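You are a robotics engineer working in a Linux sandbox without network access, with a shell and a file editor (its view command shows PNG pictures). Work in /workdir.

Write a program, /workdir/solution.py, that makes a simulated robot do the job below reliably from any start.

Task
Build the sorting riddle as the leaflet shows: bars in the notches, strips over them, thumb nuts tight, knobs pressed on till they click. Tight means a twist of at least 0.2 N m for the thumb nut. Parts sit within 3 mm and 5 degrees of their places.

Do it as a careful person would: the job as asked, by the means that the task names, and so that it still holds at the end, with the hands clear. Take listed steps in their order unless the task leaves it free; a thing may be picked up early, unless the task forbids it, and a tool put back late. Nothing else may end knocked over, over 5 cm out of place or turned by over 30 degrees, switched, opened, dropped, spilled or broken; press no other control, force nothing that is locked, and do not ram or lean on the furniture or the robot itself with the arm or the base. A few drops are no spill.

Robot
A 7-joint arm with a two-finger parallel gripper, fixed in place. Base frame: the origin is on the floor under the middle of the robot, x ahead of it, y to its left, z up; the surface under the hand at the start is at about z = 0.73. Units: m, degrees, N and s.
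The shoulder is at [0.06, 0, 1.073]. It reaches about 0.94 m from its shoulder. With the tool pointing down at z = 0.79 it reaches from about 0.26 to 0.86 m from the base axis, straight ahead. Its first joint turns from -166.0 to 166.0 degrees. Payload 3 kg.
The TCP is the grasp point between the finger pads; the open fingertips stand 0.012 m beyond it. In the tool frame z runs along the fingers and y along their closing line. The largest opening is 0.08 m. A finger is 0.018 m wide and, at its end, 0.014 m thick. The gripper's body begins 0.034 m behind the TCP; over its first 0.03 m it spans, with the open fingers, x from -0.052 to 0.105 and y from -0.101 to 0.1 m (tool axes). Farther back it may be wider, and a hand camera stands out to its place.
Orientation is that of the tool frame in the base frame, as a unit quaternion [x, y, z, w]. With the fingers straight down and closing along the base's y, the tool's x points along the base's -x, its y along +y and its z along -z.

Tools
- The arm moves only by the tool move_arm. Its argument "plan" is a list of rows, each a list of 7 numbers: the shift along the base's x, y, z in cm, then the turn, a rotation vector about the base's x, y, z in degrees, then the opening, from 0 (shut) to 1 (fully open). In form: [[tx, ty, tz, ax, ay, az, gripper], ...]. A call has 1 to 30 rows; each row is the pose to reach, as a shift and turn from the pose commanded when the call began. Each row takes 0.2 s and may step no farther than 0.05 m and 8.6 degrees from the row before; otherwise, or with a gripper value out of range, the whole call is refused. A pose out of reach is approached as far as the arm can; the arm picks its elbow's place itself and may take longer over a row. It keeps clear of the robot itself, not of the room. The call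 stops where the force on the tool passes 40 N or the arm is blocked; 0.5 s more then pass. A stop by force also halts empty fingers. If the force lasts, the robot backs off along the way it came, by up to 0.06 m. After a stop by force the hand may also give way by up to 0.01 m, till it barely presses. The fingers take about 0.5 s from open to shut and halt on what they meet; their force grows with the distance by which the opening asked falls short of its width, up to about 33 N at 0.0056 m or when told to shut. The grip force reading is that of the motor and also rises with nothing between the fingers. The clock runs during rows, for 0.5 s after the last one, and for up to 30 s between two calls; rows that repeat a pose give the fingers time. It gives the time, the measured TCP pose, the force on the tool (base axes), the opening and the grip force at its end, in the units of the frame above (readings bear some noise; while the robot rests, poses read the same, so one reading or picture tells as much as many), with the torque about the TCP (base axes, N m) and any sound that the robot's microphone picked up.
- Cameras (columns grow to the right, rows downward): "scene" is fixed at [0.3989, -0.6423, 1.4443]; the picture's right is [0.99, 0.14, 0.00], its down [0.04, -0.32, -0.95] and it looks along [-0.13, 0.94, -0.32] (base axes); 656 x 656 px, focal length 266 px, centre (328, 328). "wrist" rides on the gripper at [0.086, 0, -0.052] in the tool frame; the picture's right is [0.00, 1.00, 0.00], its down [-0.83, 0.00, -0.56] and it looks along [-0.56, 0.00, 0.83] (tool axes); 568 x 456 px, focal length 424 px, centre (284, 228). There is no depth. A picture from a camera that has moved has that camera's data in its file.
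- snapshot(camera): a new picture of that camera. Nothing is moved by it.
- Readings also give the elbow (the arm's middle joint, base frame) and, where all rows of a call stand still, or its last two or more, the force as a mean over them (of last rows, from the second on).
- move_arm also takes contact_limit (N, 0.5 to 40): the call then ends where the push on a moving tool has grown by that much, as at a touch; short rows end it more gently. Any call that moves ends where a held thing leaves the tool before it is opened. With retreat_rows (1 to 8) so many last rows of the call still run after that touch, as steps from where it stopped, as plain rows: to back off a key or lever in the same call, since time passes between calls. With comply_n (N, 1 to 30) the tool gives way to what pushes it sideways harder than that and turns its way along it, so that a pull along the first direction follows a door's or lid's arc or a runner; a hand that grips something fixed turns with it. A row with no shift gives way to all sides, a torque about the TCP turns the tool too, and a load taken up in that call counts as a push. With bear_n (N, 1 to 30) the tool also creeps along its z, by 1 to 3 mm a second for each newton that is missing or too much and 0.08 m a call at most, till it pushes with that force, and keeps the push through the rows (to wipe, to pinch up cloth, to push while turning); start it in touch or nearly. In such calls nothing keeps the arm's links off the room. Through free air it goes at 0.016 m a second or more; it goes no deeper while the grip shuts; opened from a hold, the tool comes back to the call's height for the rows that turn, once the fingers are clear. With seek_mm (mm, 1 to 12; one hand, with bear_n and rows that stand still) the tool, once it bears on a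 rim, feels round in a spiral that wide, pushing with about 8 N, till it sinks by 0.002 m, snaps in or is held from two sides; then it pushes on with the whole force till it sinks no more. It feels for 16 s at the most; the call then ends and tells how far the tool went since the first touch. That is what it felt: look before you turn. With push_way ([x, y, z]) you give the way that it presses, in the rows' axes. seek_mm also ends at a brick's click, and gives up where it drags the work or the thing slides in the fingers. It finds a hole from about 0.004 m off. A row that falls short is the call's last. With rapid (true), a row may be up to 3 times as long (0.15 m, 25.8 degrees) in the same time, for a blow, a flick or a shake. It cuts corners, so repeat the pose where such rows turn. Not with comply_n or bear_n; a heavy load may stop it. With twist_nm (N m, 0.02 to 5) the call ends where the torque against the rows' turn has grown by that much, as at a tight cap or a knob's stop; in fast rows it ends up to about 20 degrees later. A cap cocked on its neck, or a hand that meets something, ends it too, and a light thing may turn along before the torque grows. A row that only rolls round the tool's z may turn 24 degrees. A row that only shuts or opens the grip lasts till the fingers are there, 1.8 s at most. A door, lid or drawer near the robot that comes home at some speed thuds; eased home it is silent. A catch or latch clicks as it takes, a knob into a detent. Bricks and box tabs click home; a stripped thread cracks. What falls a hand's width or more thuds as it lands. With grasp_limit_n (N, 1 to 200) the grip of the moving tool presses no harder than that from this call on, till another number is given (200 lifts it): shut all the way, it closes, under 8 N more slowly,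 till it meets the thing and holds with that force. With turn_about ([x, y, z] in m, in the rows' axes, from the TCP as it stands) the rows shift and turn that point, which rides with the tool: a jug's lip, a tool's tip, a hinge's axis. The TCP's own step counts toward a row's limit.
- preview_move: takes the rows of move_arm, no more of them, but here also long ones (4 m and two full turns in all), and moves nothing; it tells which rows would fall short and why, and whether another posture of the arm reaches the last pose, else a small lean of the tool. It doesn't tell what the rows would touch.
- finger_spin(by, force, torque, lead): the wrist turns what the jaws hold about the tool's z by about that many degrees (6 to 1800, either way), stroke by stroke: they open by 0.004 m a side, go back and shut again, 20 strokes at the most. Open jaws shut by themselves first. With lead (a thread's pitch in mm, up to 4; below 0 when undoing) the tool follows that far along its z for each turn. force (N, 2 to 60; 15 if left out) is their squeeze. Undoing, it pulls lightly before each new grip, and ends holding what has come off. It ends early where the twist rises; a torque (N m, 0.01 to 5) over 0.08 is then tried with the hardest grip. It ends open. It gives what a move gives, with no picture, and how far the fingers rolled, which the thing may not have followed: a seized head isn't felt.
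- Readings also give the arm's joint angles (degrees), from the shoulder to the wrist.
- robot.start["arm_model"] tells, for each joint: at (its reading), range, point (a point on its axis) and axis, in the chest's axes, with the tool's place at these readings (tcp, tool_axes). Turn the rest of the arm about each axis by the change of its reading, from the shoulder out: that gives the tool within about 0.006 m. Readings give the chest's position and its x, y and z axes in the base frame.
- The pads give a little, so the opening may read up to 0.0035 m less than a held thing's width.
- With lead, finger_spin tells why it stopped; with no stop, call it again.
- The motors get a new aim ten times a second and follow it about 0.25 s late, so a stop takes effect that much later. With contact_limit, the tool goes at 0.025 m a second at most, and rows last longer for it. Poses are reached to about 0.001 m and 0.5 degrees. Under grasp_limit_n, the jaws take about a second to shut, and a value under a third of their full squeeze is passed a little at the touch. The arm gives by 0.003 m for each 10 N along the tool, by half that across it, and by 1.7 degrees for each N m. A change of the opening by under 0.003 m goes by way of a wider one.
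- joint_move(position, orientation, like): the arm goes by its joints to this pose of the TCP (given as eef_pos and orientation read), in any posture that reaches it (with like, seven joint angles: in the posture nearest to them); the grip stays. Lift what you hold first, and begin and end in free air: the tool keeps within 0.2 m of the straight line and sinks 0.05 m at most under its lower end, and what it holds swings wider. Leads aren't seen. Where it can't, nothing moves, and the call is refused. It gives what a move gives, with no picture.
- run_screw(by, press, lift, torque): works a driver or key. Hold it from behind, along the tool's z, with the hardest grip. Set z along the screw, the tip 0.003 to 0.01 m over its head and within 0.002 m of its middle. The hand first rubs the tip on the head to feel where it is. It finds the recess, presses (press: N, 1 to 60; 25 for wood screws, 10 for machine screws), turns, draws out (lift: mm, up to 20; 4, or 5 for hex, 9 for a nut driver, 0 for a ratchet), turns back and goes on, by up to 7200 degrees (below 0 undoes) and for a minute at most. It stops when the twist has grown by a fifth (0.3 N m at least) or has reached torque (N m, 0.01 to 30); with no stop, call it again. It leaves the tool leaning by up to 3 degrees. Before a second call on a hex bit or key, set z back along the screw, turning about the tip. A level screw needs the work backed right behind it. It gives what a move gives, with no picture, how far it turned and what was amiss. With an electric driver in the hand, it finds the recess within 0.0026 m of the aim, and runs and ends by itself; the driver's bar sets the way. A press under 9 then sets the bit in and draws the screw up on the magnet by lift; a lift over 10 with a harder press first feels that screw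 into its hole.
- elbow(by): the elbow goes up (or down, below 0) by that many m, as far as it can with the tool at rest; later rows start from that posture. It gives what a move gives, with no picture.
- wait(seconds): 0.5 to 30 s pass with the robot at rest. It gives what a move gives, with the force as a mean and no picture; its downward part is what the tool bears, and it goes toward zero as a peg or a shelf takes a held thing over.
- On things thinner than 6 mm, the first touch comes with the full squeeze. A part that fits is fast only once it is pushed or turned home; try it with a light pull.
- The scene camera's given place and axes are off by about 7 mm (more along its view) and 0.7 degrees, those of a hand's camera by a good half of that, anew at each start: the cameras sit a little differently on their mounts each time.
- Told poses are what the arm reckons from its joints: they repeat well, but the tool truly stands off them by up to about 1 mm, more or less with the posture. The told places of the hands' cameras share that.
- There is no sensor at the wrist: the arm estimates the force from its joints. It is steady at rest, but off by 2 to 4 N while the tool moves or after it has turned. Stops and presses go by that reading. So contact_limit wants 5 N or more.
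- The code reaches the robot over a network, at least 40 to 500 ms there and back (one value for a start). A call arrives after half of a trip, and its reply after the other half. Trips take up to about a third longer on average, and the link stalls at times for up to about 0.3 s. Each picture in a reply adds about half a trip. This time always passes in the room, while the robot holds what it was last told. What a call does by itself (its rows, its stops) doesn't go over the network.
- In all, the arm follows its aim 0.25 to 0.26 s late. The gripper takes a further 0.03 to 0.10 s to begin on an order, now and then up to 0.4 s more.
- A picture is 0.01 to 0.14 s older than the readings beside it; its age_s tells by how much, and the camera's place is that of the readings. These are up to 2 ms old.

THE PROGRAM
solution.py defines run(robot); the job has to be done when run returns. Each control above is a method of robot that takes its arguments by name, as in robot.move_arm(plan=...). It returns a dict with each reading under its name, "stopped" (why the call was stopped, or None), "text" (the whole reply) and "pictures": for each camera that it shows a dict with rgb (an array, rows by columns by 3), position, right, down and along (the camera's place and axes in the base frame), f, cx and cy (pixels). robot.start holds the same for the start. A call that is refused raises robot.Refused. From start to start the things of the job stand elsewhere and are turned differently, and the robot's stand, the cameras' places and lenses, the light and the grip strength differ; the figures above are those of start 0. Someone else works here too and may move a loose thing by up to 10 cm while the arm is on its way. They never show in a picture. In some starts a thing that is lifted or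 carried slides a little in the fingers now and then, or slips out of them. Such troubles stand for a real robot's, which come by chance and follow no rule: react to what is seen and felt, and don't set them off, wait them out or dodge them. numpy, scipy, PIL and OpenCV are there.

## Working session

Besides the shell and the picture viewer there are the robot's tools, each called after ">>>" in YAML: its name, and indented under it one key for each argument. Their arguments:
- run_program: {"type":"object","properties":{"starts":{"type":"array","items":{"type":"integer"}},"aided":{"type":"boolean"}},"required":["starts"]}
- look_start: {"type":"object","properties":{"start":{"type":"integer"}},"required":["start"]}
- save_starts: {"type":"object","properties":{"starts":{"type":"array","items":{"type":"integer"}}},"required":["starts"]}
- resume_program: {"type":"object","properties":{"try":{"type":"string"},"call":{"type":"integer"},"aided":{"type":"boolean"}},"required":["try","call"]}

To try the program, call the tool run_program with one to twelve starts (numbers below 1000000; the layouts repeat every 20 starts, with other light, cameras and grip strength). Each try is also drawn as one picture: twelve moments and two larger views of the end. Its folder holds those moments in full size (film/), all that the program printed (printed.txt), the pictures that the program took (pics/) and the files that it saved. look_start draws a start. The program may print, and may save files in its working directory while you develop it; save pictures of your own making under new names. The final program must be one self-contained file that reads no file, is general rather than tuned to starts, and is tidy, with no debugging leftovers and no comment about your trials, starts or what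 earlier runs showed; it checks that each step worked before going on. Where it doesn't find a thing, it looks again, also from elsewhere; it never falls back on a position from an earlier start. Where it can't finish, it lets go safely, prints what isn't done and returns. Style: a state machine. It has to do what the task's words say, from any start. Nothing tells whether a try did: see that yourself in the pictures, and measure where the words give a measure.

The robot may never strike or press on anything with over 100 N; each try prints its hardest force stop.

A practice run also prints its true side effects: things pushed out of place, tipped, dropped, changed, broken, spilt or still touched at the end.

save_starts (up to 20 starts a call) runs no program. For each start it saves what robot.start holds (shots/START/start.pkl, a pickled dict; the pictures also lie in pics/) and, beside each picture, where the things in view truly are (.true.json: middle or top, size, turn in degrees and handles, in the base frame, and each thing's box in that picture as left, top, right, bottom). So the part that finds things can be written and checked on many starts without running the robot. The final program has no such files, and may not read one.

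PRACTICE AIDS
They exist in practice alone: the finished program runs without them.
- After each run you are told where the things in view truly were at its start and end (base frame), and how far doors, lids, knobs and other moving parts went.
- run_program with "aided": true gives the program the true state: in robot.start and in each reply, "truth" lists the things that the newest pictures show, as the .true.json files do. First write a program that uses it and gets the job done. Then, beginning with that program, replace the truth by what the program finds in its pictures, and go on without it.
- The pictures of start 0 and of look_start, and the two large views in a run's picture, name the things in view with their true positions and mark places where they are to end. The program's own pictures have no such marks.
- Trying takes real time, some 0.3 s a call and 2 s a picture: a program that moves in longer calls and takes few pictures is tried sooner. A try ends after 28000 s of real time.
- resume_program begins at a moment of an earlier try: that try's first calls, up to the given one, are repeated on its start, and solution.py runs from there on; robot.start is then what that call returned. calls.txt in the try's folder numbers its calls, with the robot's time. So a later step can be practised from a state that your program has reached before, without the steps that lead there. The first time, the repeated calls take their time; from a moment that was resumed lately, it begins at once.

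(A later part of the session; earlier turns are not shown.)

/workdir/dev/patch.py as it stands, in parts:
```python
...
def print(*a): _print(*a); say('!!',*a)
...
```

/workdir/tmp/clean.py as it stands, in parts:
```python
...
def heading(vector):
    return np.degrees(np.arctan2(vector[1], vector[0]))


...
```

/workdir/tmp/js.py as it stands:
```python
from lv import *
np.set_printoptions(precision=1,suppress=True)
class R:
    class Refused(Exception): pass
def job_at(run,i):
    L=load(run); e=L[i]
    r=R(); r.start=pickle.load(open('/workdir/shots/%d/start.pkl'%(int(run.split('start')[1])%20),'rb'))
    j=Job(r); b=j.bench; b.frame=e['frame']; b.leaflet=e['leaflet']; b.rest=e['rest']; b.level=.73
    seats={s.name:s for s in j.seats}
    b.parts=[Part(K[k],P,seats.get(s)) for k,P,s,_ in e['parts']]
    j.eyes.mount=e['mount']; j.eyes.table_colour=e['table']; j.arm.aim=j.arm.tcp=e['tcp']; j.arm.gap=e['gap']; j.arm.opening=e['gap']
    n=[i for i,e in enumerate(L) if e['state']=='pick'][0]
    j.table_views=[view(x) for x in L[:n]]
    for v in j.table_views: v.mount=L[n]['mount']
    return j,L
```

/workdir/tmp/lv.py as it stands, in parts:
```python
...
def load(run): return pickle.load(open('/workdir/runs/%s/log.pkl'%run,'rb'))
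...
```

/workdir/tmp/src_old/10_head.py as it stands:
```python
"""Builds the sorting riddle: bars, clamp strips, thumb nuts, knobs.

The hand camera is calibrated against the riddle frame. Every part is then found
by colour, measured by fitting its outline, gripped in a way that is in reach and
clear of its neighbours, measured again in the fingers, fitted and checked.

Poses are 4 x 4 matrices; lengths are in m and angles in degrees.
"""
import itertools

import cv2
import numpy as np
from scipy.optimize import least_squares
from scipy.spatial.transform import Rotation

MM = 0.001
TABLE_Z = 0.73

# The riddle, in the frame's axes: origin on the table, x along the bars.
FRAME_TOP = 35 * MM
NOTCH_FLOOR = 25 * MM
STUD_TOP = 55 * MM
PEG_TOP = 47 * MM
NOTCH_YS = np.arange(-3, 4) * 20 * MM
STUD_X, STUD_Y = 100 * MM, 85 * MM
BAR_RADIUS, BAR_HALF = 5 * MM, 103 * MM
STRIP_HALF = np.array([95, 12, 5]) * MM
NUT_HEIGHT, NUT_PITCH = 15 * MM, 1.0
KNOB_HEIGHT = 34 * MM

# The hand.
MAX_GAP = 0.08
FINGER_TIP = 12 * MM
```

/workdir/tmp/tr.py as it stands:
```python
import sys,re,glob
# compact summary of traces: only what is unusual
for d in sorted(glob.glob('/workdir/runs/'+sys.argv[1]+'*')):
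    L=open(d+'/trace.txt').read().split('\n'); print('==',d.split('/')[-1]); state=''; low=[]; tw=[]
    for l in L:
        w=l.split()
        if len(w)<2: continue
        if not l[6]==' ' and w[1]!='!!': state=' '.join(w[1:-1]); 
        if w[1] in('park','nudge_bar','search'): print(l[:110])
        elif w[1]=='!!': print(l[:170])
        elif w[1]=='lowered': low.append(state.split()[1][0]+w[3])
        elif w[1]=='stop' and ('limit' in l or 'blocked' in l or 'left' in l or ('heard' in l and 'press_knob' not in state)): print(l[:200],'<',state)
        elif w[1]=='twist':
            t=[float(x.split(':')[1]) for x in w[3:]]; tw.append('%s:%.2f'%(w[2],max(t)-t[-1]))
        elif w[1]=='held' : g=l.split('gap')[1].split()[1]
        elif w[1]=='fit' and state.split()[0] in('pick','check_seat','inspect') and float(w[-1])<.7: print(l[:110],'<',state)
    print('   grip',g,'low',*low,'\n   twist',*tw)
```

>>> run_program:
  starts: [7,8,13,14,15,17,18,19]

```text
start 7: the program ran to its end; ended at 892 s after 515 calls; force stops 0; side effects: none; picture: runs/027_start7/film.png
truly, at the start (base frame, m): aluminium bar middle [0.241, 0.576, 0.753], turned 0.0 degrees; aluminium bar middle [0.275, 0.583, 0.753], turned 0.0 degrees; aluminium bar middle [0.308, 0.589, 0.753], turned 0.0 degrees; aluminium bar middle [0.341, 0.596, 0.753], turned 0.0 degrees; aluminium bar middle [0.374, 0.603, 0.753], turned 0.0 degrees; aluminium bar middle [0.408, 0.61, 0.753], turned 0.0 degrees; aluminium bar middle [0.441, 0.617, 0.753], turned 0.0 degrees; clamp strip middle [0.66, 0.26, 0.735], turned 43.0 degrees; clamp strip middle [0.749, 0.256, 0.735], turned 43.0 degrees; thumb nut middle [0.442, 0.259, 0.737], turned -100.0 degrees; thumb nut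 middle [0.925, 0.15, 0.737], turned 68.0 degrees; thumb nut middle [0.549, 0.051, 0.737], turned 21.0 degrees; thumb nut middle [0.774, 0.192, 0.737], turned 48.0 degrees; red knob middle [0.875, 0.25, 0.747], turned -150.0 degrees; red knob middle [0.664, 0.111, 0.747], turned 80.0 degrees; riddle frame middle [0.557, 0.388, 0.757], turned -45.0 degrees
truly, at the end (base frame, m): aluminium bar middle [0.571, 0.401, 0.76], turned -135.0 degrees; aluminium bar middle [0.586, 0.415, 0.761], turned -135.0 degrees; aluminium bar middle [0.543, 0.373, 0.761], turned -135.0 degrees; aluminium bar middle [0.557, 0.387, 0.761], turned -135.0 degrees; aluminium bar middle [0.6, 0.429, 0.761], turned -135.0 degrees; aluminium bar middle [0.515, 0.345, 0.761], turned 45.0 degrees; aluminium bar middle [0.529, 0.359, 0.761], turned 45.0 degrees; clamp strip middle [0.627, 0.315, 0.771], turned -135.0 degrees; clamp strip middle [0.486, 0.458, 0.771], turned -135.0 degrees; thumb nut middle [0.547, 0.518, 0.783], turned -150.0 degrees; thumb nut middle [0.567, 0.256, 0.783], turned -156.0 degrees; thumb nut middle [0.426, 0.398, 0.783], turned 31.0 degrees; thumb nut middle [0.688, 0.376, 0.783], turned 25.0 degrees; red knob middle [0.617, 0.447, 0.783], turned 46.0 degrees; red knob middle [0.496, 0.327, 0.783], turned 109.0 degrees; riddle frame middle [0.557, 0.387, 0.757], turned -45.0 degrees
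The riddle is built.
real 993 s

start 8: the program ran to its end; ended at 874 s after 492 calls; force stops 0; side effects: none; picture: runs/027_start8/film.png
truly, at the start (base frame, m): aluminium bar middle [0.334, 0.422, 0.753], turned 0.0 degrees; aluminium bar middle [0.357, 0.447, 0.753], turned 0.0 degrees; aluminium bar middle [0.381, 0.471, 0.753], turned 0.0 degrees; aluminium bar middle [0.404, 0.496, 0.753], turned 0.0 degrees; aluminium bar middle [0.428, 0.52, 0.753], turned 0.0 degrees; aluminium bar middle [0.451, 0.545, 0.753], turned 0.0 degrees; aluminium bar middle [0.475, 0.57, 0.753], turned 0.0 degrees; clamp strip middle [0.576, 0.014, 0.735], turned 162.0 degrees; clamp strip middle [0.834, -0.026, 0.735], turned -148.0 degrees; thumb nut middle [0.606, 0.153, 0.737], turned 45.0 degrees; thumb nut middle [0.724, 0.218, 0.737], turned -107.0 degrees; thumb nut middle [0.85, 0.269, 0.737], turned -130.0 degrees; thumb nut middle [0.788, 0.115, 0.737], turned -172.0 degrees; red knob middle [0.83, 0.353, 0.747], turned 162.0 degrees; red knob middle [0.814, 0.241, 0.747], turned -49.0 degrees; bar rest middle [0.404, 0.496, 0.741], turned -44.0 degrees
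truly, at the end (base frame, m): aluminium bar middle [0.599, 0.359, 0.761], turned 44.0 degrees; aluminium bar middle [0.585, 0.345, 0.761], turned 44.0 degrees; aluminium bar middle [0.656, 0.415, 0.761], turned -136.0 degrees; aluminium bar middle [0.671, 0.429, 0.761], turned -136.0 degrees; aluminium bar middle [0.628, 0.387, 0.761], turned -136.0 degrees; aluminium bar middle [0.614, 0.373, 0.761], turned -135.0 degrees; aluminium bar middle [0.642, 0.401, 0.761], turned -136.0 degrees; clamp strip middle [0.558, 0.458, 0.771], turned -135.0 degrees; clamp strip middle [0.698, 0.315, 0.771], turned -136.0 degrees; thumb nut middle [0.497, 0.399, 0.783], turned 35.0 degrees; thumb nut middle [0.759, 0.375, 0.783], turned -117.0 degrees; thumb nut middle [0.637, 0.256, 0.783], turned 16.0 degrees; thumb nut middle [0.619, 0.518, 0.783], turned 177.0 degrees; red knob middle [0.689, 0.447, 0.783], turned -34.0 degrees; red knob middle [0.567, 0.327, 0.783], turned -35.0 degrees; riddle frame middle [0.628, 0.387, 0.757], turned -45.0 degrees
bar 2: it stands 8.4 mm too high
The riddle is built.
real 966 s

start 13: the program ran to its end; ended at 979 s after 452 calls; force stops 1, the hardest at 40 N; side effects: none; picture: runs/027_start13/film.png
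truly, at the start (base frame, m): aluminium bar middle [0.483, 0.467, 0.753], turned 0.0 degrees; aluminium bar middle [0.517, 0.472, 0.753], turned 0.0 degrees; aluminium bar middle [0.55, 0.476, 0.753], turned 0.0 degrees; aluminium bar middle [0.584, 0.48, 0.753], turned 0.0 degrees; aluminium bar middle [0.618, 0.485, 0.753], turned 0.0 degrees; aluminium bar middle [0.652, 0.489, 0.753], turned 0.0 degrees; aluminium bar middle [0.685, 0.493, 0.753], turned 0.0 degrees; clamp strip middle [0.592, 0.006, 0.735], turned -175.0 degrees; clamp strip middle [0.754, 0.041, 0.735], turned 83.0 degrees; thumb nut middle [0.621, -0.16, 0.737], turned 62.0 degrees; thumb nut middle [0.567, -0.14, 0.737], turned 61.0 degrees; thumb nut middle [0.424, -0.046, 0.737], turned -69.0 degrees; thumb nut middle [0.837, -0.157, 0.737], turned 32.0 degrees; red knob middle [0.72, -0.226, 0.747], turned 44.0 degrees; red knob middle [0.574, -0.219, 0.747], turned -167.0 degrees
truly, at the end (base frame, m): aluminium bar middle [0.658, 0.18, 0.761], turned 180.0 degrees; aluminium bar middle [0.638, 0.18, 0.761], turned 180.0 degrees; aluminium bar middle [0.678, 0.179, 0.761], turned 180.0 degrees; aluminium bar middle [0.618, 0.179, 0.761], turned 179.0 degrees; aluminium bar middle [0.598, 0.179, 0.761], turned 0.0 degrees; aluminium bar middle [0.578, 0.18, 0.761], turned 0.0 degrees; aluminium bar middle [0.558, 0.18, 0.761], turned -1.0 degrees; clamp strip middle [0.617, 0.08, 0.771], turned 180.0 degrees; clamp strip middle [0.618, 0.28, 0.771], turned 180.0 degrees; thumb nut middle [0.704, 0.279, 0.783], turned 72.0 degrees; thumb nut middle [0.702, 0.079, 0.783], turned 41.0 degrees; thumb nut middle [0.534, 0.281, 0.783], turned -63.0 degrees; thumb nut middle [0.532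, 0.081, 0.783], turned 26.0 degrees; red knob middle [0.703, 0.179, 0.783], turned 73.0 degrees; red knob middle [0.533, 0.181, 0.783], turned -123.0 degrees; riddle frame middle [0.618, 0.18, 0.757], turned -91.0 degrees
The riddle is built.
real 1087 s

start 14: the program ran to its end; ended at 618 s after 340 calls; force stops 0; side effects: none; picture: runs/027_start14/film.png
truly, at the start (base frame, m): aluminium bar middle [0.206, 0.622, 0.753], turned 0.0 degrees; aluminium bar middle [0.239, 0.631, 0.753], turned 0.0 degrees; aluminium bar middle [0.271, 0.641, 0.753], turned 0.0 degrees; aluminium bar middle [0.304, 0.651, 0.753], turned 0.0 degrees; aluminium bar middle [0.337, 0.66, 0.753], turned 0.0 degrees; aluminium bar middle [0.369, 0.67, 0.753], turned 0.0 degrees; aluminium bar middle [0.402, 0.679, 0.753], turned 0.0 degrees; clamp strip middle [0.48, 0.148, 0.735], turned 48.0 degrees; clamp strip middle [0.613, 0.171, 0.735], turned 35.0 degrees; thumb nut middle [0.803, 0.091, 0.737], turned -8.0 degrees; thumb nut middle [0.424, 0.262, 0.737], turned 107.0 degrees; thumb nut middle [0.809, 0.275, 0.737], turned 17.0 degrees; thumb nut middle [0.74, 0.366, 0.737], turned 151.0 degrees; red knob middle [0.657, 0.023, 0.747], turned 104.0 degrees; red knob middle [0.735, 0.173, 0.747], turned 132.0 degrees; bar rest middle [0.304, 0.651, 0.741], turned -74.0 degrees
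truly, at the end (base frame, m): aluminium bar middle [0.536, 0.436, 0.761], turned 45.0 degrees; aluminium bar middle [0.55, 0.45, 0.761], turned 45.0 degrees; aluminium bar middle [0.508, 0.408, 0.761], turned -135.0 degrees; aluminium bar middle [0.522, 0.422, 0.76], turned -136.0 degrees; aluminium bar middle [0.48, 0.38, 0.76], turned 5.0 degrees; aluminium bar middle [0.494, 0.394, 0.761], turned 45.0 degrees; aluminium bar middle [0.565, 0.464, 0.761], turned 45.0 degrees; clamp strip middle [0.452, 0.493, 0.771], turned -135.0 degrees; clamp strip middle [0.592, 0.351, 0.771], turned -135.0 degrees; thumb nut middle [0.78, 0.172, 0.737], turned -8.0 degrees; thumb nut middle [0.391, 0.434, 0.783], turned 107.0 degrees; thumb nut middle [0.809, 0.275, 0.737], turned 17.0 degrees; thumb nut middle [0.74, 0.366, 0.737], turned 151.0 degrees; red knob middle [0.657, 0.023, 0.747], turned 104.0 degrees; red knob middle [0.735, 0.173, 0.747], turned 132.0 degrees; leaflet middle [0.8, 0.543, 0.863], turned -46.0 degrees
thumb nut 1: the part is not in the fingers
thumb nut 1: the arm did not get there (out of reach)
thumb nut 2: the part is not in the fingers
thumb nut 2: the arm did not get there (out of reach)
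thumb nut 2: the arm did not get there (out of reach)
thumb nut 2: the arm did not get there (out of reach)
Gave up: the arm did not get there (out of reach). Not done: thumb nut 2, thumb nut 3, thumb nut 4, knob 1, knob 2.
real 604 s

start 15: the program ran to its end; ended at 989 s after 464 calls; force stops 0; side effects: none; picture: runs/027_start15/film.png
truly, at the start (base frame, m): aluminium bar middle [0.305, 0.574, 0.753], turned 0.0 degrees; aluminium bar middle [0.329, 0.598, 0.753], turned 0.0 degrees; aluminium bar middle [0.354, 0.622, 0.753], turned 0.0 degrees; aluminium bar middle [0.378, 0.645, 0.753], turned 0.0 degrees; aluminium bar middle [0.403, 0.669, 0.753], turned 0.0 degrees; aluminium bar middle [0.427, 0.693, 0.753], turned 0.0 degrees; aluminium bar middle [0.452, 0.716, 0.753], turned 0.0 degrees; clamp strip middle [0.335, 0.281, 0.735], turned -46.0 degrees; clamp strip middle [0.582, 0.188, 0.735], turned -138.0 degrees; thumb nut middle [0.75, 0.344, 0.737], turned -104.0 degrees; thumb nut middle [0.478, 0.022, 0.737], turned -175.0 degrees; thumb nut middle [0.722, 0.436, 0.737], turned -36.0 degrees; thumb nut middle [0.821, 0.007, 0.737], turned -26.0 degrees; red knob middle [0.733, 0.102, 0.747], turned 104.0 degrees; red knob middle [0.675, 0.037, 0.747], turned -50.0 degrees; riddle frame middle [0.557, 0.388, 0.757], turned -45.0 degrees
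truly, at the end (base frame, m): aluminium bar middle [0.6, 0.428, 0.761], turned -135.0 degrees; aluminium bar middle [0.543, 0.372, 0.761], turned -135.0 degrees; aluminium bar middle [0.529, 0.357, 0.76], turned 125.0 degrees; aluminium bar middle [0.586, 0.414, 0.76], turned -135.0 degrees; aluminium bar middle [0.571, 0.4, 0.76], turned -135.0 degrees; aluminium bar middle [0.558, 0.386, 0.761], turned -135.0 degrees; aluminium bar middle [0.515, 0.343, 0.76], turned 126.0 degrees; clamp strip middle [0.486, 0.457, 0.771], turned 45.0 degrees; clamp strip middle [0.627, 0.316, 0.771], turned 45.0 degrees; thumb nut middle [0.546, 0.517, 0.783], turned -171.0 degrees; thumb nut middle [0.426, 0.397, 0.783], turned -168.0 degrees; thumb nut middle [0.567, 0.256, 0.783], turned 46.0 degrees; thumb nut middle [0.688, 0.376, 0.783], turned -119.0 degrees; red knob middle [0.617, 0.447, 0.783], turned 135.0 degrees; red knob middle [0.497, 0.326, 0.783], turned -20.0 degrees; riddle frame middle [0.557, 0.386, 0.757], turned -45.0 degrees
The riddle is built.
real 1094 s

start 17: the program ran to its end; ended at 911 s after 483 calls; force stops 0; side effects: none; picture: runs/027_start17/film.png
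truly, at the start (base frame, m): aluminium bar middle [0.457, 0.217, 0.753], turned 0.0 degrees; aluminium bar middle [0.49, 0.209, 0.753], turned 0.0 degrees; aluminium bar middle [0.523, 0.201, 0.753], turned 0.0 degrees; aluminium bar middle [0.557, 0.194, 0.753], turned 0.0 degrees; aluminium bar middle [0.59, 0.186, 0.753], turned 0.0 degrees; aluminium bar middle [0.623, 0.178, 0.753], turned 0.0 degrees; aluminium bar middle [0.656, 0.17, 0.753], turned 0.0 degrees; clamp strip middle [0.364, -0.18, 0.735], turned 141.0 degrees; clamp strip middle [0.567, -0.281, 0.735], turned 7.0 degrees; thumb nut middle [0.453, -0.45, 0.737], turned 90.0 degrees; thumb nut middle [0.453, -0.371, 0.737], turned 49.0 degrees; thumb nut middle [0.589, -0.374, 0.737], turned 130.0 degrees; thumb nut middle [0.67, -0.398, 0.737], turned 104.0 degrees; red knob middle [0.625, -0.53, 0.747], turned 14.0 degrees; red knob middle [0.604, -0.47, 0.747], turned 165.0 degrees; riddle frame middle [0.618, -0.07, 0.757], turned -90.0 degrees
truly, at the end (base frame, m): aluminium bar middle [0.558, -0.07, 0.76], turned 88.0 degrees; aluminium bar middle [0.578, -0.07, 0.76], turned 88.0 degrees; aluminium bar middle [0.618, -0.07, 0.761], turned 180.0 degrees; aluminium bar middle [0.598, -0.07, 0.761], turned 180.0 degrees; aluminium bar middle [0.678, -0.07, 0.761], turned 0.0 degrees; aluminium bar middle [0.658, -0.07, 0.761], turned 180.0 degrees; aluminium bar middle [0.638, -0.07, 0.761], turned 180.0 degrees; clamp strip middle [0.618, 0.031, 0.771], turned 179.0 degrees; clamp strip middle [0.617, -0.17, 0.771], turned -1.0 degrees; thumb nut middle [0.702, -0.17, 0.783], turned 82.0 degrees; thumb nut middle [0.533, 0.031, 0.783], turned 61.0 degrees; thumb nut middle [0.703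, 0.03, 0.783], turned 121.0 degrees; thumb nut middle [0.532, -0.169, 0.783], turned 76.0 degrees; red knob middle [0.703, -0.07, 0.783], turned 58.0 degrees; red knob middle [0.533, -0.069, 0.783], turned -167.0 degrees; riddle frame middle [0.618, -0.069, 0.757], turned -90.0 degrees
thumb nut 1: the part is not where it was
The riddle is built.
real 986 s

start 18: the program ran to its end; ended at 938 s after 520 calls; force stops 0; side effects: none; picture: runs/027_start18/film.png
truly, at the start (base frame, m): aluminium bar middle [0.446, 0.28, 0.753], turned 0.0 degrees; aluminium bar middle [0.478, 0.269, 0.753], turned 0.0 degrees; aluminium bar middle [0.51, 0.259, 0.753], turned 0.0 degrees; aluminium bar middle [0.543, 0.248, 0.753], turned 0.0 degrees; aluminium bar middle [0.575, 0.238, 0.753], turned 0.0 degrees; aluminium bar middle [0.607, 0.227, 0.753], turned 0.0 degrees; aluminium bar middle [0.64, 0.216, 0.753], turned 0.0 degrees; clamp strip middle [0.657, -0.222, 0.735], turned -155.0 degrees; clamp strip middle [0.569, -0.412, 0.735], turned -175.0 degrees; thumb nut middle [0.531, -0.198, 0.737], turned -18.0 degrees; thumb nut middle [0.466, 0.021, 0.737], turned -30.0 degrees; thumb nut middle [0.374, -0.338, 0.737], turned -148.0 degrees; thumb nut middle [0.358, -0.134, 0.737], turned 176.0 degrees; red knob middle [0.659, -0.353, 0.747], turned -43.0 degrees; red knob middle [0.482, -0.133, 0.747], turned 136.0 degrees; bar rest middle [0.543, 0.248, 0.741], turned -108.0 degrees
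truly, at the end (base frame, m): aluminium bar middle [0.558, -0.019, 0.76], turned -141.0 degrees; aluminium bar middle [0.578, -0.02, 0.76], turned -143.0 degrees; aluminium bar middle [0.638, -0.02, 0.76], turned -142.0 degrees; aluminium bar middle [0.658, -0.02, 0.76], turned -141.0 degrees; aluminium bar middle [0.598, -0.02, 0.76], turned 179.0 degrees; aluminium bar middle [0.618, -0.02, 0.76], turned 180.0 degrees; aluminium bar middle [0.678, -0.021, 0.76], turned 179.0 degrees; clamp strip middle [0.619, 0.08, 0.771], turned -1.0 degrees; clamp strip middle [0.617, -0.121, 0.771], turned -1.0 degrees; thumb nut middle [0.702, -0.121, 0.783], turned -41.0 degrees; thumb nut middle [0.704, 0.079, 0.783], turned -98.0 degrees; thumb nut middle [0.534, 0.081, 0.783], turned -127.0 degrees; thumb nut middle [0.358, -0.134, 0.737], turned 176.0 degrees; red knob middle [0.659, -0.353, 0.747], turned -43.0 degrees; red knob middle [0.482, -0.133, 0.747], turned 136.0 degrees; riddle frame middle [0.618, -0.02, 0.757], turned -91.0 degrees
thumb nut 4: the part is not where it was
thumb nut 4: the part is not where it was
thumb nut 4: the part is not where it was
thumb nut 4: the part is not where it was
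Gave up: the part is not where it was. Not done: thumb nut 4, knob 1, knob 2.
real 927 s

start 19: the program ran to its end; ended at 853 s after 468 calls; force stops 0; side effects: none; picture: runs/027_start19/film.png
truly, at the start (base frame, m): aluminium bar middle [0.227, 0.452, 0.753], turned 0.0 degrees; aluminium bar middle [0.239, 0.484, 0.753], turned 0.0 degrees; aluminium bar middle [0.25, 0.516, 0.753], turned 0.0 degrees; aluminium bar middle [0.262, 0.548, 0.753], turned 0.0 degrees; aluminium bar middle [0.274, 0.58, 0.753], turned 0.0 degrees; aluminium bar middle [0.286, 0.612, 0.753], turned 0.0 degrees; aluminium bar middle [0.297, 0.644, 0.753], turned 0.0 degrees; clamp strip middle [0.829, 0.036, 0.735], turned 25.0 degrees; clamp strip middle [0.802, 0.324, 0.735], turned 157.0 degrees; thumb nut middle [0.641, 0.205, 0.737], turned 77.0 degrees; thumb nut middle [0.711, 0.467, 0.737], turned 109.0 degrees; thumb nut middle [0.789, 0.223, 0.737], turned -154.0 degrees; thumb nut middle [0.712, 0.24, 0.737], turned 40.0 degrees; red knob middle [0.539, 0.185, 0.747], turned 145.0 degrees; red knob middle [0.721, 0.059, 0.747], turned 56.0 degrees
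truly, at the end (base frame, m): aluminium bar middle [0.522, 0.423, 0.761], turned -135.0 degrees; aluminium bar middle [0.507, 0.408, 0.761], turned -135.0 degrees; aluminium bar middle [0.55, 0.451, 0.761], turned -135.0 degrees; aluminium bar middle [0.536, 0.437, 0.761], turned -135.0 degrees; aluminium bar middle [0.493, 0.394, 0.761], turned 45.0 degrees; aluminium bar middle [0.479, 0.38, 0.761], turned -135.0 degrees; aluminium bar middle [0.564, 0.465, 0.761], turned -135.0 degrees; clamp strip middle [0.452, 0.493, 0.771], turned -135.0 degrees; clamp strip middle [0.593, 0.351, 0.771], turned 45.0 degrees; thumb nut middle [0.391, 0.433, 0.783], turned 72.0 degrees; thumb nut middle [0.532, 0.291, 0.783], turned 3.0 degrees; thumb nut middle [0.512, 0.553, 0.783], turned -159.0 degrees; thumb nut middle [0.653, 0.411, 0.783], turned 21.0 degrees; red knob middle [0.461, 0.362, 0.783], turned 174.0 degrees; red knob middle [0.582, 0.482, 0.783], turned 101.0 degrees; riddle frame middle [0.522, 0.422, 0.757], turned -45.0 degrees
The riddle is built.
real 965 s
```

```bash
cd /workdir && python3 tmp/tr.py 027
```

```text
== 027_start13
  888    stop r 7: the force on the tool passed its limit at 40 N (the readings are from after the stop) [] [530.8  81.6 803.4] F [ 0.7 -1.5 -0.3] gap 0.0 < feel_top thumb nut 4
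  978 !! The riddle is built.
   grip 40.0 low b9.6 b8.9 b9.6 b9.8 b9.0 b9.3 b9.9 c16.8 c-0.5 t6.1 t6.2 t6.4 t6.7 k0.8 k0.1 
   twist 22:0.21 22:0.24 22:0.22 22:0.02
== 027_start14
  426    stop r 7: the held thing left the tool; the commanded pose is now the measured one [] [416.5 335.3 811.2] F [-0.9  3.6 -2.6] gap 0.0 < carry thumb nut 1
  426 !! thumb nut 1: the part is not in the fingers
  430 search thumb nut 1 t374
  446 !! thumb nut 1: the arm did not get there (out of reach)
  448 search thumb nut 1 t382
  601    stop r 12: the held thing left the tool; the commanded pose is now the measured one [] [724.4 304.1 810.7] F [-0.6  2.3  0.4] gap 0.0 < carry thumb nut 2
  601 !! thumb nut 2: the part is not in the fingers
  605 search thumb nut 2 t599
  608 !! thumb nut 2: the arm did not get there (out of reach)
  610 search thumb nut 2 t601
  612 !! thumb nut 2: the arm did not get there (out of reach)
  614 search thumb nut 2 t602
  616 !! thumb nut 2: the arm did not get there (out of reach)
  618 !! Gave up: the arm did not get there (out of reach). Not done: thumb nut 2, thumb nut 3, thumb nut 4, knob 1, knob 2.
   grip 45.1 low b10.0 b8.9 b9.5 b9.8 b9.3 b8.2 b9.9 c-0.9 c16.8 t6.1 
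   twist 22:0.73
== 027_start15
  988 !! The riddle is built.
   grip 43.7 low b9.7 b8.9 b9.9 b9.6 b9.4 b9.6 b9.8 c-0.2 c-0.3 t5.2 t8.2 t9.2 t6.0 k1.1 k-0.3 
   twist 30:0.48 22:0.33 22:0.27 22:0.15
== 027_start17
  362    fit thumb nut v38 n1 [ 0.4 -0.4  0. ] [0. 0. 0.] 0.00 < pick thumb nut 1
  362 !! thumb nut 1: the part is not where it was
  364 search thumb nut 1 t313
  910 !! The riddle is built.
   grip 27.2 low b10.3 b9.6 b9.5 b9.1 b9.2 b9.4 b9.5 c-0.2 c0.5 t5.8 t6.0 t6.5 t9.1 k3.3 k0.4 
   twist 30:0.54 22:0.32 22:0.40 22:0.35
== 027_start18
  692 search thumb nut 4 t796
  745    fit thumb nut v55 n1 [-0.  -0.6 -0.3] [-0.  0. -0.] 0.41 < pick thumb nut 4
  745 !! thumb nut 4: the part is not where it was
  747 search thumb nut 4 t826
  808    fit thumb nut v65 n1 [-0.5  0.  -0. ] [ 0. -0.  0.] 0.44 < pick thumb nut 4
  808 !! thumb nut 4: the part is not where it was
  810 search thumb nut 4 t860
  872    fit thumb nut v75 n1 [-1.6  0.1  0.4] [ 0. -0.  0.] 0.39 < pick thumb nut 4
  872 !! thumb nut 4: the part is not where it was
  874 search thumb nut 4 t895
  935    fit thumb nut v85 n1 [-0.4 -0.5 -0.1] [ 0.  0. -0.] 0.43 < pick thumb nut 4
  935 !! thumb nut 4: the part is not where it was
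  938 !! Gave up: the part is not where it was. Not done: thumb nut 4, knob 1, knob 2.
   grip 24.0 low b10.1 b9.9 b9.8 b9.0 b10.0 b9.4 b9.6 c-0.2 c0.5 t5.8 t5.8 t5.4 
   twist 30:0.33 30:0.36 30:0.34
== 027_start19
  667 park thumb nut 4 t775
  852 !! The riddle is built.
   grip 36.2 low b10.1 b9.0 b8.5 b9.7 b9.7 b10.0 b10.6 c-0.1 c16.1 t6.0 t6.5 t6.5 t6.4 k-0.3 k-0.2 
   twist 22:0.40 22:0.14 22:0.46 22:0.23
== 027_start7
  300 park clamp strip 2 t272
  680 park thumb nut 4 t784
  837 park knob 2 t951
  892 !! The riddle is built.
   grip 26.0 low b10.4 b10.5 b9.6 b8.3 b10.2 b9.8 b10.1 c-0.4 c-0.6 t5.3 t5.9 t5.8 t6.5 k-0.3 k1.2 
   twist 30:0.40 22:0.53 30:0.45 22:0.46
== 027_start8
  128 !! bar 2: it stands 8.4 mm too high
  128 nudge_bar bar 2 t144
  670 park thumb nut 4 t773
  823 park knob 2 t932
  873 !! The riddle is built.
   grip 28.2 low b10.5 b10.0 b9.2 b9.8 b9.8 b8.9 b10.3 c-0.6 c0.0 t5.8 t5.9 t9.5 t6.4 k-0.1 k-0.1 
   twist 22:0.48 22:0.36 22:0.40 22:0.42
```

```bash
cd /workdir && sed -n '/pick thumb nut 1/,$p' runs/027_start14/trace.txt | awk '!/fit/ || $NF>0.6' | cut -c1-190; echo; grep "part " runs/027_start18/trace.txt | head -16 | grep -v bar; grep twist runs/027_start13/trace.txt runs/027_start19/trace.txt runs/027_start15/trace.txt| cut -c1-200
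```

```text
  414 pick thumb nut 1 t365
  420    fit thumb nut v40 n1 [-0.1 -0.9  0.1] [ 0.1  0.  -0. ] 0.95
  424    held [-0.2  0.   7.6] [0.1 0.1 0.2] gap 0.0271 45.3 polar [35.7  0.2 -0.  99.1] stretch 0.379
  424 carry thumb nut 1 t371
  426    stop r 7: the held thing left the tool; the commanded pose is now the measured one [] [416.5 335.3 811.2] F [-0.9  3.6 -2.6] gap 0.0
  426 !! thumb nut 1: the part is not in the fingers
  426 recover thumb nut 1 t372
  430 search thumb nut 1 t374
  440    fit thumb nut v42 n2 [ 0.5 -0.  -0.4] [ 0. -0.  0.] 0.88
  440 pick thumb nut 1 t379
  446 !! thumb nut 1: the arm did not get there (out of reach)
  446 recover thumb nut 1 t381
  448 search thumb nut 1 t382
  458    fit thumb nut v44 n2 [-0.2 -1.7 -0.2] [ 0. -0.  0.] 0.89
  458 pick thumb nut 1 t387
  465    fit thumb nut v45 n1 [ 0.  -0.7 -0.1] [0.1 0.  0. ] 0.96
  470    held [-3.6  0.   8. ] [ 0.1 -0.   0.5] gap 0.0264 45.0 polar [35.1 -0.  -0.2 99.3] stretch 0.382
  470 carry thumb nut 1 t392
  473 line_up thumb nut 1 t395
  474    fit thumb nut v46 n1 [-0.1  0.3 -0.1] [ 0.  -0.1 -0. ] 0.92
  474    frame [-0.5  0.4 -0.3] -0.03
  478    fit thumb nut v47 n1 [ 0.1  0.  -0.1] [ 0.  -0.1  0. ] 0.92
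  478    frame [ 0.3  0.2 -0. ] -0.03
  482    fit thumb nut v48 n1 [ 0.1  0.  -0.1] [ 0.  -0.1 -0. ] 0.94
  482    frame [-0.1  0.  -0. ] 0.03
  489 start_nut thumb nut 1 t409
  492    stop r 8: touch [] [395.3 433.3 797.2] F [0.9 0.  0.9] gap 0.0264
  492    lowered to 6.1 F [0.9 0.  0.9]
  495 tighten thumb nut 1 t422
  575    twist 22 25.5:0.21 25.5:0.15 27.3:0.23 25.9:-0.03 26.0:0.47 27.1:0.20 27.4:0.18 26.9:0.26 25.5:-0.06 26.4:0.72 27.2:0.39 34.2:0.24 34.2:-0.01
  575 check_seat thumb nut 1 t583
  576    frame [0.1 0.2 0.1] -0.18
  576    fit thumb nut v49 n1 [ 0.2 -0.1  0.1] [-0.  0.  0.] 0.93
  576 feel_top thumb nut 1 t584
  585    stop r 7: touch [] [391.2 434.2 803.2] F [-1.3  2.4 -0.9] gap 0.0
  586 pick thumb nut 2 t590
  593    fit thumb nut v50 n1 [-0.5 -0.9 -0.2] [0. 0. 0.] 0.89
  598    held [-0.1  0.   7.4] [-0.1 -0.2 -0.3] gap 0.0254 45.1 polar [  7.   -0.3   0.  113.3] stretch 0.670
  598 carry thumb nut 2 t595
  601    stop r 12: the held thing left the tool; the commanded pose is now the measured one [] [724.4 304.1 810.7] F [-0.6  2.3  0.4] gap 0.0
  601 !! thumb nut 2: the part is not in the fingers
  601 recover thumb nut 2 t597
  605 search thumb nut 2 t599
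  608 !! thumb nut 2: the arm did not get there (out of reach)
  608 recover thumb nut 2 t600
  610 search thumb nut 2 t601
  612 !! thumb nut 2: the arm did not get there (out of reach)
  612 recover thumb nut 2 t602
  614 search thumb nut 2 t602
  616 !! thumb nut 2: the arm did not get there (out of reach)
  618 !! Gave up: the arm did not get there (out of reach). Not done: thumb nut 2, thumb nut 3, thumb nut 4, knob 1, knob 2.

   54    part clamp strip [ 569.  -413.   734.2]
   54    part clamp strip [ 657.6 -222.5  734.6]
   54    part thumb nut [466.7  21.3 736.9]
   54    part thumb nut [ 531.8 -198.7  736.9]
   54    part thumb nut [ 374.  -338.3  737.1]
   54    part knob [ 659.3 -353.4  746.5]
   54    part knob [ 482.5 -133.7  746.2]
  745 !! thumb nut 4: the part is not where it was
  808 !! thumb nut 4: the part is not where it was
runs/027_start13/trace.txt:  519    twist 22 25.4:0.34 25.4:0.33 26.9:0.41 26.6:0.14 25.4:0.30 26.6:0.30 27.4:0.15 27.4:0.14 26.4:0.14 25.7:0.55 26.9:0.44 33.8:0.26 33.8:0.34
runs/027_start13/trace.txt:  638    twist 22 25.4:0.36 25.4:0.35 26.9:0.52 26.9:0.30 25.7:0.22 26.4:0.55 27.1:0.62 27.4:0.31 26.6:0.19 25.4:0.41 26.6:0.51 33.6:0.29 33.6:0.38
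runs/027_start13/trace.txt:  759    twist 22 25.4:0.33 25.4:0.26 26.9:0.39 26.6:0.20 25.4:0.15 26.6:0.42 27.4:0.33 27.4:0.26 26.4:0.31 25.9:0.51 26.9:0.44 33.8:0.27 33.8:0.29
runs/027_start13/trace.txt:  878    twist 22 25.4:0.22 25.4:0.31 27.4:0.13 26.2:0.13 27.1:0.27 27.4:0.21 26.9:-0.02 25.7:-0.11 26.4:0.31 27.4:0.18 27.4:0.11 34.3:0.05 34.3:0.29
runs/027_start19/trace.txt:  434    twist 22 25.5:0.33 25.5:0.10 27.3:0.05 25.5:-0.03 26.4:0.43 27.3:0.30 27.3:0.21 26.7:0.06 25.5:0.38 26.7:0.50 27.3:0.31 34.2:0.12 34.2:0.10
runs/027_start19/trace.txt:  544    twist 22 25.5:0.25 25.5:0.10 26.4:0.32 27.3:0.15 26.4:-0.05 25.8:0.28 27.0:0.40 27.3:0.34 27.0:0.31 25.8:0.11 26.1:0.54 34.2:0.17 34.2:0.40
runs/027_start19/trace.txt:  651    twist 22 27.3:0.19 27.3:0.22 26.4:0.09 27.3:0.10 27.5:0.34 27.0:0.22 25.5:0.18 26.4:0.68 27.3:0.50 27.3:0.30 26.7:0.18 33.6:0.27 33.6:0.22
runs/027_start19/trace.txt:  776    twist 22 27.0:0.29 26.7:0.39 27.0:0.34 27.0:0.34 27.3:0.34 27.0:0.23 26.1:0.10 26.1:0.40 27.0:0.52 27.3:0.37 27.0:0.24 33.9:0.39 33.9:0.29
runs/027_start15/trace.txt:  516    twist 30 25.4:0.71 25.4:0.85 27.4:0.33 25.9:0.40 27.0:0.46 27.4:0.43 27.0:0.41 25.6:0.30 26.3:0.90 27.2:0.94 27.4:0.55 34.3:0.49 34.3:0.46
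runs/027_start15/trace.txt:  635    twist 22 25.4:0.58 25.4:0.79 25.4:0.83 27.4:0.30 27.1:0.37 25.7:0.32 26.2:0.75 27.1:0.74 27.4:0.95 26.6:0.76 25.4:0.81 33.5:0.62 33.5:0.62
runs/027_start15/trace.txt:  770    twist 22 25.4:0.76 25.4:0.64 27.5:0.46 25.6:0.47 26.8:0.64 27.4:0.48 27.1:0.50 26.2:0.25 25.8:0.83 27.0:0.62 27.4:0.63 34.3:0.52 34.3:0.56
runs/027_start15/trace.txt:  891    twist 22 25.4:0.78 25.4:0.60 27.1:0.53 26.6:0.53 27.4:0.49 27.4:0.56 26.2:0.54 25.7:0.71 26.9:0.90 27.4:0.80 27.1:0.77 34.0:0.75 34.0:0.75
```

```bash
cd /workdir && python3 - <<'E'
import sys; sys.path.insert(0,'tmp')
from js import *
for run in ('027_start14','027_start18'):
    L=load(run); print(run,[(i,e['state']) for i,e in enumerate(L) if i>=37][:22])
import pickle
for s in range(20):
    st=pickle.load(open(f'shots/{s}/start.pkl','rb')); p=np.array(st['eef_pos']); print(s,round(heading(p-[.06,0,0])),end='; ')
E
```

```text
027_start14 [(37, 'line_up'), (38, 'line_up'), (39, 'check_seat'), (40, 'pick'), (41, 'search'), (42, 'search'), (43, 'search'), (44, 'search'), (45, 'pick'), (46, 'line_up'), (47, 'line_up'), (48, 'line_up'), (49, 'check_seat'), (50, 'pick')]
027_start18 [(37, 'line_up'), (38, 'check_seat'), (39, 'pick'), (40, 'line_up'), (41, 'check_seat'), (42, 'pick'), (43, 'line_up'), (44, 'check_seat'), (45, 'pick'), (46, 'line_up'), (47, 'check_seat'), (48, 'search'), (49, 'search'), (50, 'search'), (51, 'search'), (52, 'search'), (53, 'search'), (54, 'search'), (55, 'pick'), (56, 'search'), (57, 'search'), (58, 'search')]
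0 57; 1 2; 2 76; 3 71; 4 78; 5 82; 6 81; 7 13; 8 60; 9 21; 10 24; 11 78; 12 72; 13 -26; 14 68; 15 9; 16 84; 17 -39; 18 43; 19 11; 
```

```bash
cd /workdir && wc -l src/*.py && cat dev/b.sh && cat src/10_head.py src/20_geometry.py src/30_arm.py
```

```text
   32 src/10_head.py
   96 src/20_geometry.py
  139 src/30_arm.py
  171 src/40_camera.py
  201 src/50_shapes.py
  105 src/60_eyes.py
  174 src/70_bench.py
  513 src/80_job.py
 1431 total
#!/bin/bash
# b.sh [clean | extra python line]
cd /workdir
cat src/*.py > tmp/clean.py
if [ "$1" = clean ]; then cat src/*.py > solution.py; else (cat src/*.py dev/patch.py; echo "$1") > solution.py; fi
python3 -c "import solution"
"""Builds the sorting riddle: bars, clamp strips, thumb nuts, knobs.

The hand camera sweeps the table and is calibrated against the riddle frame. Each part
is then found by its colour, measured by fitting its outline, gripped in a way that is in
reach and clear of its neighbours, measured again in the fingers, fitted and checked.

Poses are 4 x 4 matrices; lengths are in m and angles in degrees, unless mm are named.
"""
import itertools
from collections import Counter
from dataclasses import dataclass
from typing import Callable, NamedTuple, Optional

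import cv2
import numpy as np
from scipy.optimize import least_squares
from scipy.spatial.transform import Rotation

MM = 0.001
TABLE_Z = 0.73
MAX_GAP = 0.08
FINGERTIP = 12 * MM     # how far the fingertips stand beyond the TCP


class Trouble(Exception):
    """A step went wrong in a way that a fresh look and another attempt may mend."""


class GiveUp(Exception):
    """The job cannot be finished."""


# ---------------------------------------------------------------- geometry

def pose(position=(0, 0, 0), rotation=np.eye(3)):
    matrix = np.eye(4)
    matrix[:3, :3], matrix[:3, 3] = rotation, position
    return matrix


def shift(x=0.0, y=0.0, z=0.0):
    return pose((x, y, z))


def turn(x=0.0, y=0.0, z=0.0):
    """The turn by a rotation vector."""
    return pose(rotation=Rotation.from_rotvec([x, y, z], degrees=True).as_matrix())


def inverse(matrix):
    rotation = matrix[:3, :3].T
    return pose(-rotation @ matrix[:3, 3], rotation)


def apply(matrix, points):
    return np.asarray(points) @ matrix[:3, :3].T + matrix[:3, 3]


def rotation_vector(matrix):
    return Rotation.from_matrix(matrix[:3, :3]).as_rotvec(degrees=True)


def difference(start, end):
    """The shift and the turn, in the base's axes, from one pose to another."""
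    return end[:3, 3] - start[:3, 3], rotation_vector(end @ inverse(start))


def displaced(start, offset, rotation=(0, 0, 0)):
    """A pose shifted and turned on the spot, in the base's axes."""
    return pose(start[:3, 3] + offset, turn(*rotation)[:3, :3] @ start[:3, :3])


def raised(start, height):
    return shift(z=height) @ start


def heading(vector):
    return np.degrees(np.arctan2(vector[1], vector[0]))


def unit(vectors):
    return vectors / np.linalg.norm(vectors, axis=-1, keepdims=True)


def distance(a, b):
    """The distance between two poses."""
    return np.linalg.norm(a[:3, 3] - b[:3, 3])


def tilt(matrix):
    """How far a pose's z axis leans from the upright."""
    return np.degrees(np.arccos(np.clip(matrix[2, 2], -1, 1)))


def boxes(*corners):
    """Boxes as an array of lowest and highest corners, from opposite corners in mm."""
    return np.sort(np.array(corners, float), axis=1) * MM


def skin(solid, spacing):
    """Points all over the faces of boxes."""
    faces = []
    for low, high in solid:
        grid = np.stack(np.meshgrid(*[np.linspace(a, b, int((b - a) / spacing) + 2)
                                      for a, b in zip(low, high)]), -1).reshape(-1, 3)
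        faces.append(grid[((grid == low) | (grid == high)).any(1)])
    return np.vstack(faces)


def gap_to(points, solid, enough):
    """The least distance from points to boxes, or enough if it is more than that."""
    near = ((points > solid[:, 0].min(0) - enough) & (points < solid[:, 1].max(0) + enough)).all(1)
    outside = np.maximum(solid[:, 0] - points[near, None], points[near, None] - solid[:, 1])
    return np.linalg.norm(outside.clip(0), axis=2).min(initial=enough)


def hidden(points, eye, solid, margin):
    """Which points lie behind one of the boxes, grown by the margin, seen from the eye."""
    ray = (eye - points)[:, None] + 1e-12
    a = (solid[:, 0] - margin - points[:, None]) / ray
    b = (solid[:, 1] + margin - points[:, None]) / ray
    enter, leave = np.minimum(a, b).max(2), np.maximum(a, b).min(2)
    return ((enter < leave) & (leave > 0) & (enter < 1)).any(1)


DOWN = turn(y=180)


# ---------------------------------------------------------------- the arm

def finger_boxes(gap):
    """The fingers in the tool's axes; they grow thicker towards the palm."""
    inner = gap / 2 / MM
    return boxes(*[((-width, side * inner, front), (width, side * (inner + thickness), back))
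                   for side in (1, -1)
                   for width, thickness, front, back in ((9, 14.5, 12, -6), (10, 21, -6, -16), (11, 27, -16, -34))])


HAND_SKIN = np.vstack([
    skin(boxes(((-19, -98, -33), (19, 98, -40)),          # palm
               ((-22, -103, -41), (22, 103, -55)),
               ((-26, -103, -58), (26, 103, -67)),
               ((-54, -19, -43), (-30, 19, -84)),         # box on its back
               ((78, -15, -45), (97, 15, -54)),           # camera
               ((67, -15, -55), (107, 15, -85)),
               ((30, -5, -66), (66, 5, -96))), 10 * MM),  # its stalk
    skin(boxes(((-33, -103, -76), (33, 103, -115)),       # back of the palm
               ((-35, -95, -115), (35, 50, -160)),        # last link
               ((-50, -50, -108), (50, 50, -160)),
               ((-60, -60, -170), (60, 60, -260))), 25 * MM)])
WRIST_SKIN = 0.075 * unit(skin(boxes(((-1, -1, -1), (1, 1, 1))), 0.4 * MM))


class Arm:
    """Moves the tool to poses, and keeps track of the pose last commanded."""

    ROWS_PER_CALL = 24
    ROW_TURN = 8.0
    SPIN_RANGE = (-100.0, 196.0)
    EASY_STRETCH, FULL_STRETCH = 0.700, 0.716

    def __init__(self, robot):
        self.robot = robot
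        self.shoulder = np.add(robot.start["chest position"], robot.start["arm_model"]["point"][0])
        self.heard = ""
        self.read(robot.start)
        self.aim = self.tcp
        self.opening = min(self.gap, MAX_GAP)

    def read(self, reply):
        self.reply = reply
        self.tcp = pose(reply["eef_pos"], Rotation.from_quat(reply["orientation"]).as_matrix())
        self.gap = reply["finger_gap"]
        self.force = np.array(reply.get("mean force", reply["ft_force"]))
        self.heard += "".join(line for line in reply.get("text", "").splitlines() if line.startswith("heard"))

    def follow(self, path, openings=None, **options):
        """Runs through poses a row apart. Returns why it stopped early, or None."""
        steps = list(zip(path, openings or [self.opening] * len(path)))
        for first in range(0, len(steps), self.ROWS_PER_CALL):
            plan = []
            for target, self.opening in steps[first:first + self.ROWS_PER_CALL]:
                offset, rotation = difference(self.aim, target)
                plan.append([float(value) for value in (*offset * 100, *rotation, self.opening / MAX_GAP)])
            self.read(self.robot.move_arm(plan=plan, **options))
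            if self.reply["stopped"]:
                self.aim = self.tcp
                return self.reply["stopped"]
            self.aim = target
        return None

    def line(self, start, end, step):
        offset, rotation = difference(start, end)
        count = int(max(np.linalg.norm(offset) / step, np.linalg.norm(rotation) / self.ROW_TURN)) + 1
        return [displaced(start, offset * k / count, rotation * k / count) for k in range(1, count + 1)]

    def move(self, target, step=0.02, **options):
        return self.follow(self.line(self.aim, target, step), **options)

    def grip(self, gap, **options):
        return self.follow([self.aim], [gap], **options)

    def rest(self):
        self.read(self.robot.wait(seconds=0.5))

    def settle(self, target):
        """Goes to a pose and trims the aim till the tool reads as being there."""
        self.move(target, step=0.01)
        for _ in range(3):
            offset, rotation = difference(self.tcp, target)
            if np.linalg.norm(offset[:2]) < 0.3 * MM and np.linalg.norm(rotation) < 0.2:
                break
            self.move(displaced(self.aim, 0.7 * offset, 0.7 * rotation))

    def seek(self):
        """Feels round for the way on to a stud or peg that the held part bears on."""
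        self.read(self.robot.move_arm(plan=[[0.0] * 7] * 3, bear_n=6, seek_mm=3, push_way=[0.0, 0.0, -1.0]))
        self.aim = self.tcp

    def polar(self, tool):
        """A pose as azimuth, radius and height round the shoulder, lean (two values) and spin."""
        reach = tool[:3, 3] - self.shoulder
        azimuth = heading(reach)
        local = turn(z=-azimuth) @ tool @ DOWN
        axis = np.cross([0, 0, 1], local[:3, 2])
        lean = axis / max(np.linalg.norm(axis), 1e-9) * tilt(local)
        least = np.mean(self.SPIN_RANGE) - 180
        spin = (heading((turn(*-lean) @ local)[:3, 0]) - least) % 360 + least
        return np.array([azimuth, np.hypot(*reach[:2]), tool[2, 3], lean[0], lean[1], spin])

    def from_polar(self, azimuth, radius, height, lean_x=0.0, lean_y=0.0, spin=0.0):
        return (shift(*self.shoulder[:2]) @ turn(z=azimuth) @ shift(radius, 0, height)
                @ turn(lean_x, lean_y) @ turn(z=spin) @ DOWN)

    def spin(self, tool):
        return self.polar(tool)[5]

    def arc(self, start, end, inward=0.0, step=0.035):
        """A path round the shoulder, bowed in towards it, on which the wrist stays within its range."""
        a, b = self.polar(start), self.polar(end)

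        def at(share):
            return self.from_polar(*(a + (b - a) * share - [0, inward * np.sin(np.pi * share), 0, 0, 0, 0]))

        steps = [difference(at(k / 8), at((k + 1) / 8)) for k in range(8)]
        rows = 8 * max(max(np.linalg.norm(o) / step, np.linalg.norm(r) / self.ROW_TURN) for o, r in steps)
        return [at(share) for share in np.linspace(0, 1, int(rows) + 2)[1:]]

    def wrist(self, tool):
        """Where the wrist joint is for a pose of the tool."""
        flange, axis = apply(tool, [0, 0, -0.207]), tool[:3, 2]
        inward = self.shoulder - flange
        return flange + 0.088 * unit(inward - axis * (inward @ axis))

    def stretch(self, tool):
        return np.linalg.norm(self.wrist(tool) - self.shoulder)

    def reaches(self, tool):
        low, high = self.SPIN_RANGE
        return 0.2 < self.stretch(tool) < self.FULL_STRETCH and low < self.spin(tool) < high

    def body(self, tool, gap):
        """Points on the fingers, the hand and the wrist."""
        hand = np.vstack([skin(finger_boxes(gap), 4 * MM), HAND_SKIN])
        return np.vstack([apply(tool, hand), self.wrist(tool) + WRIST_SKIN])
```

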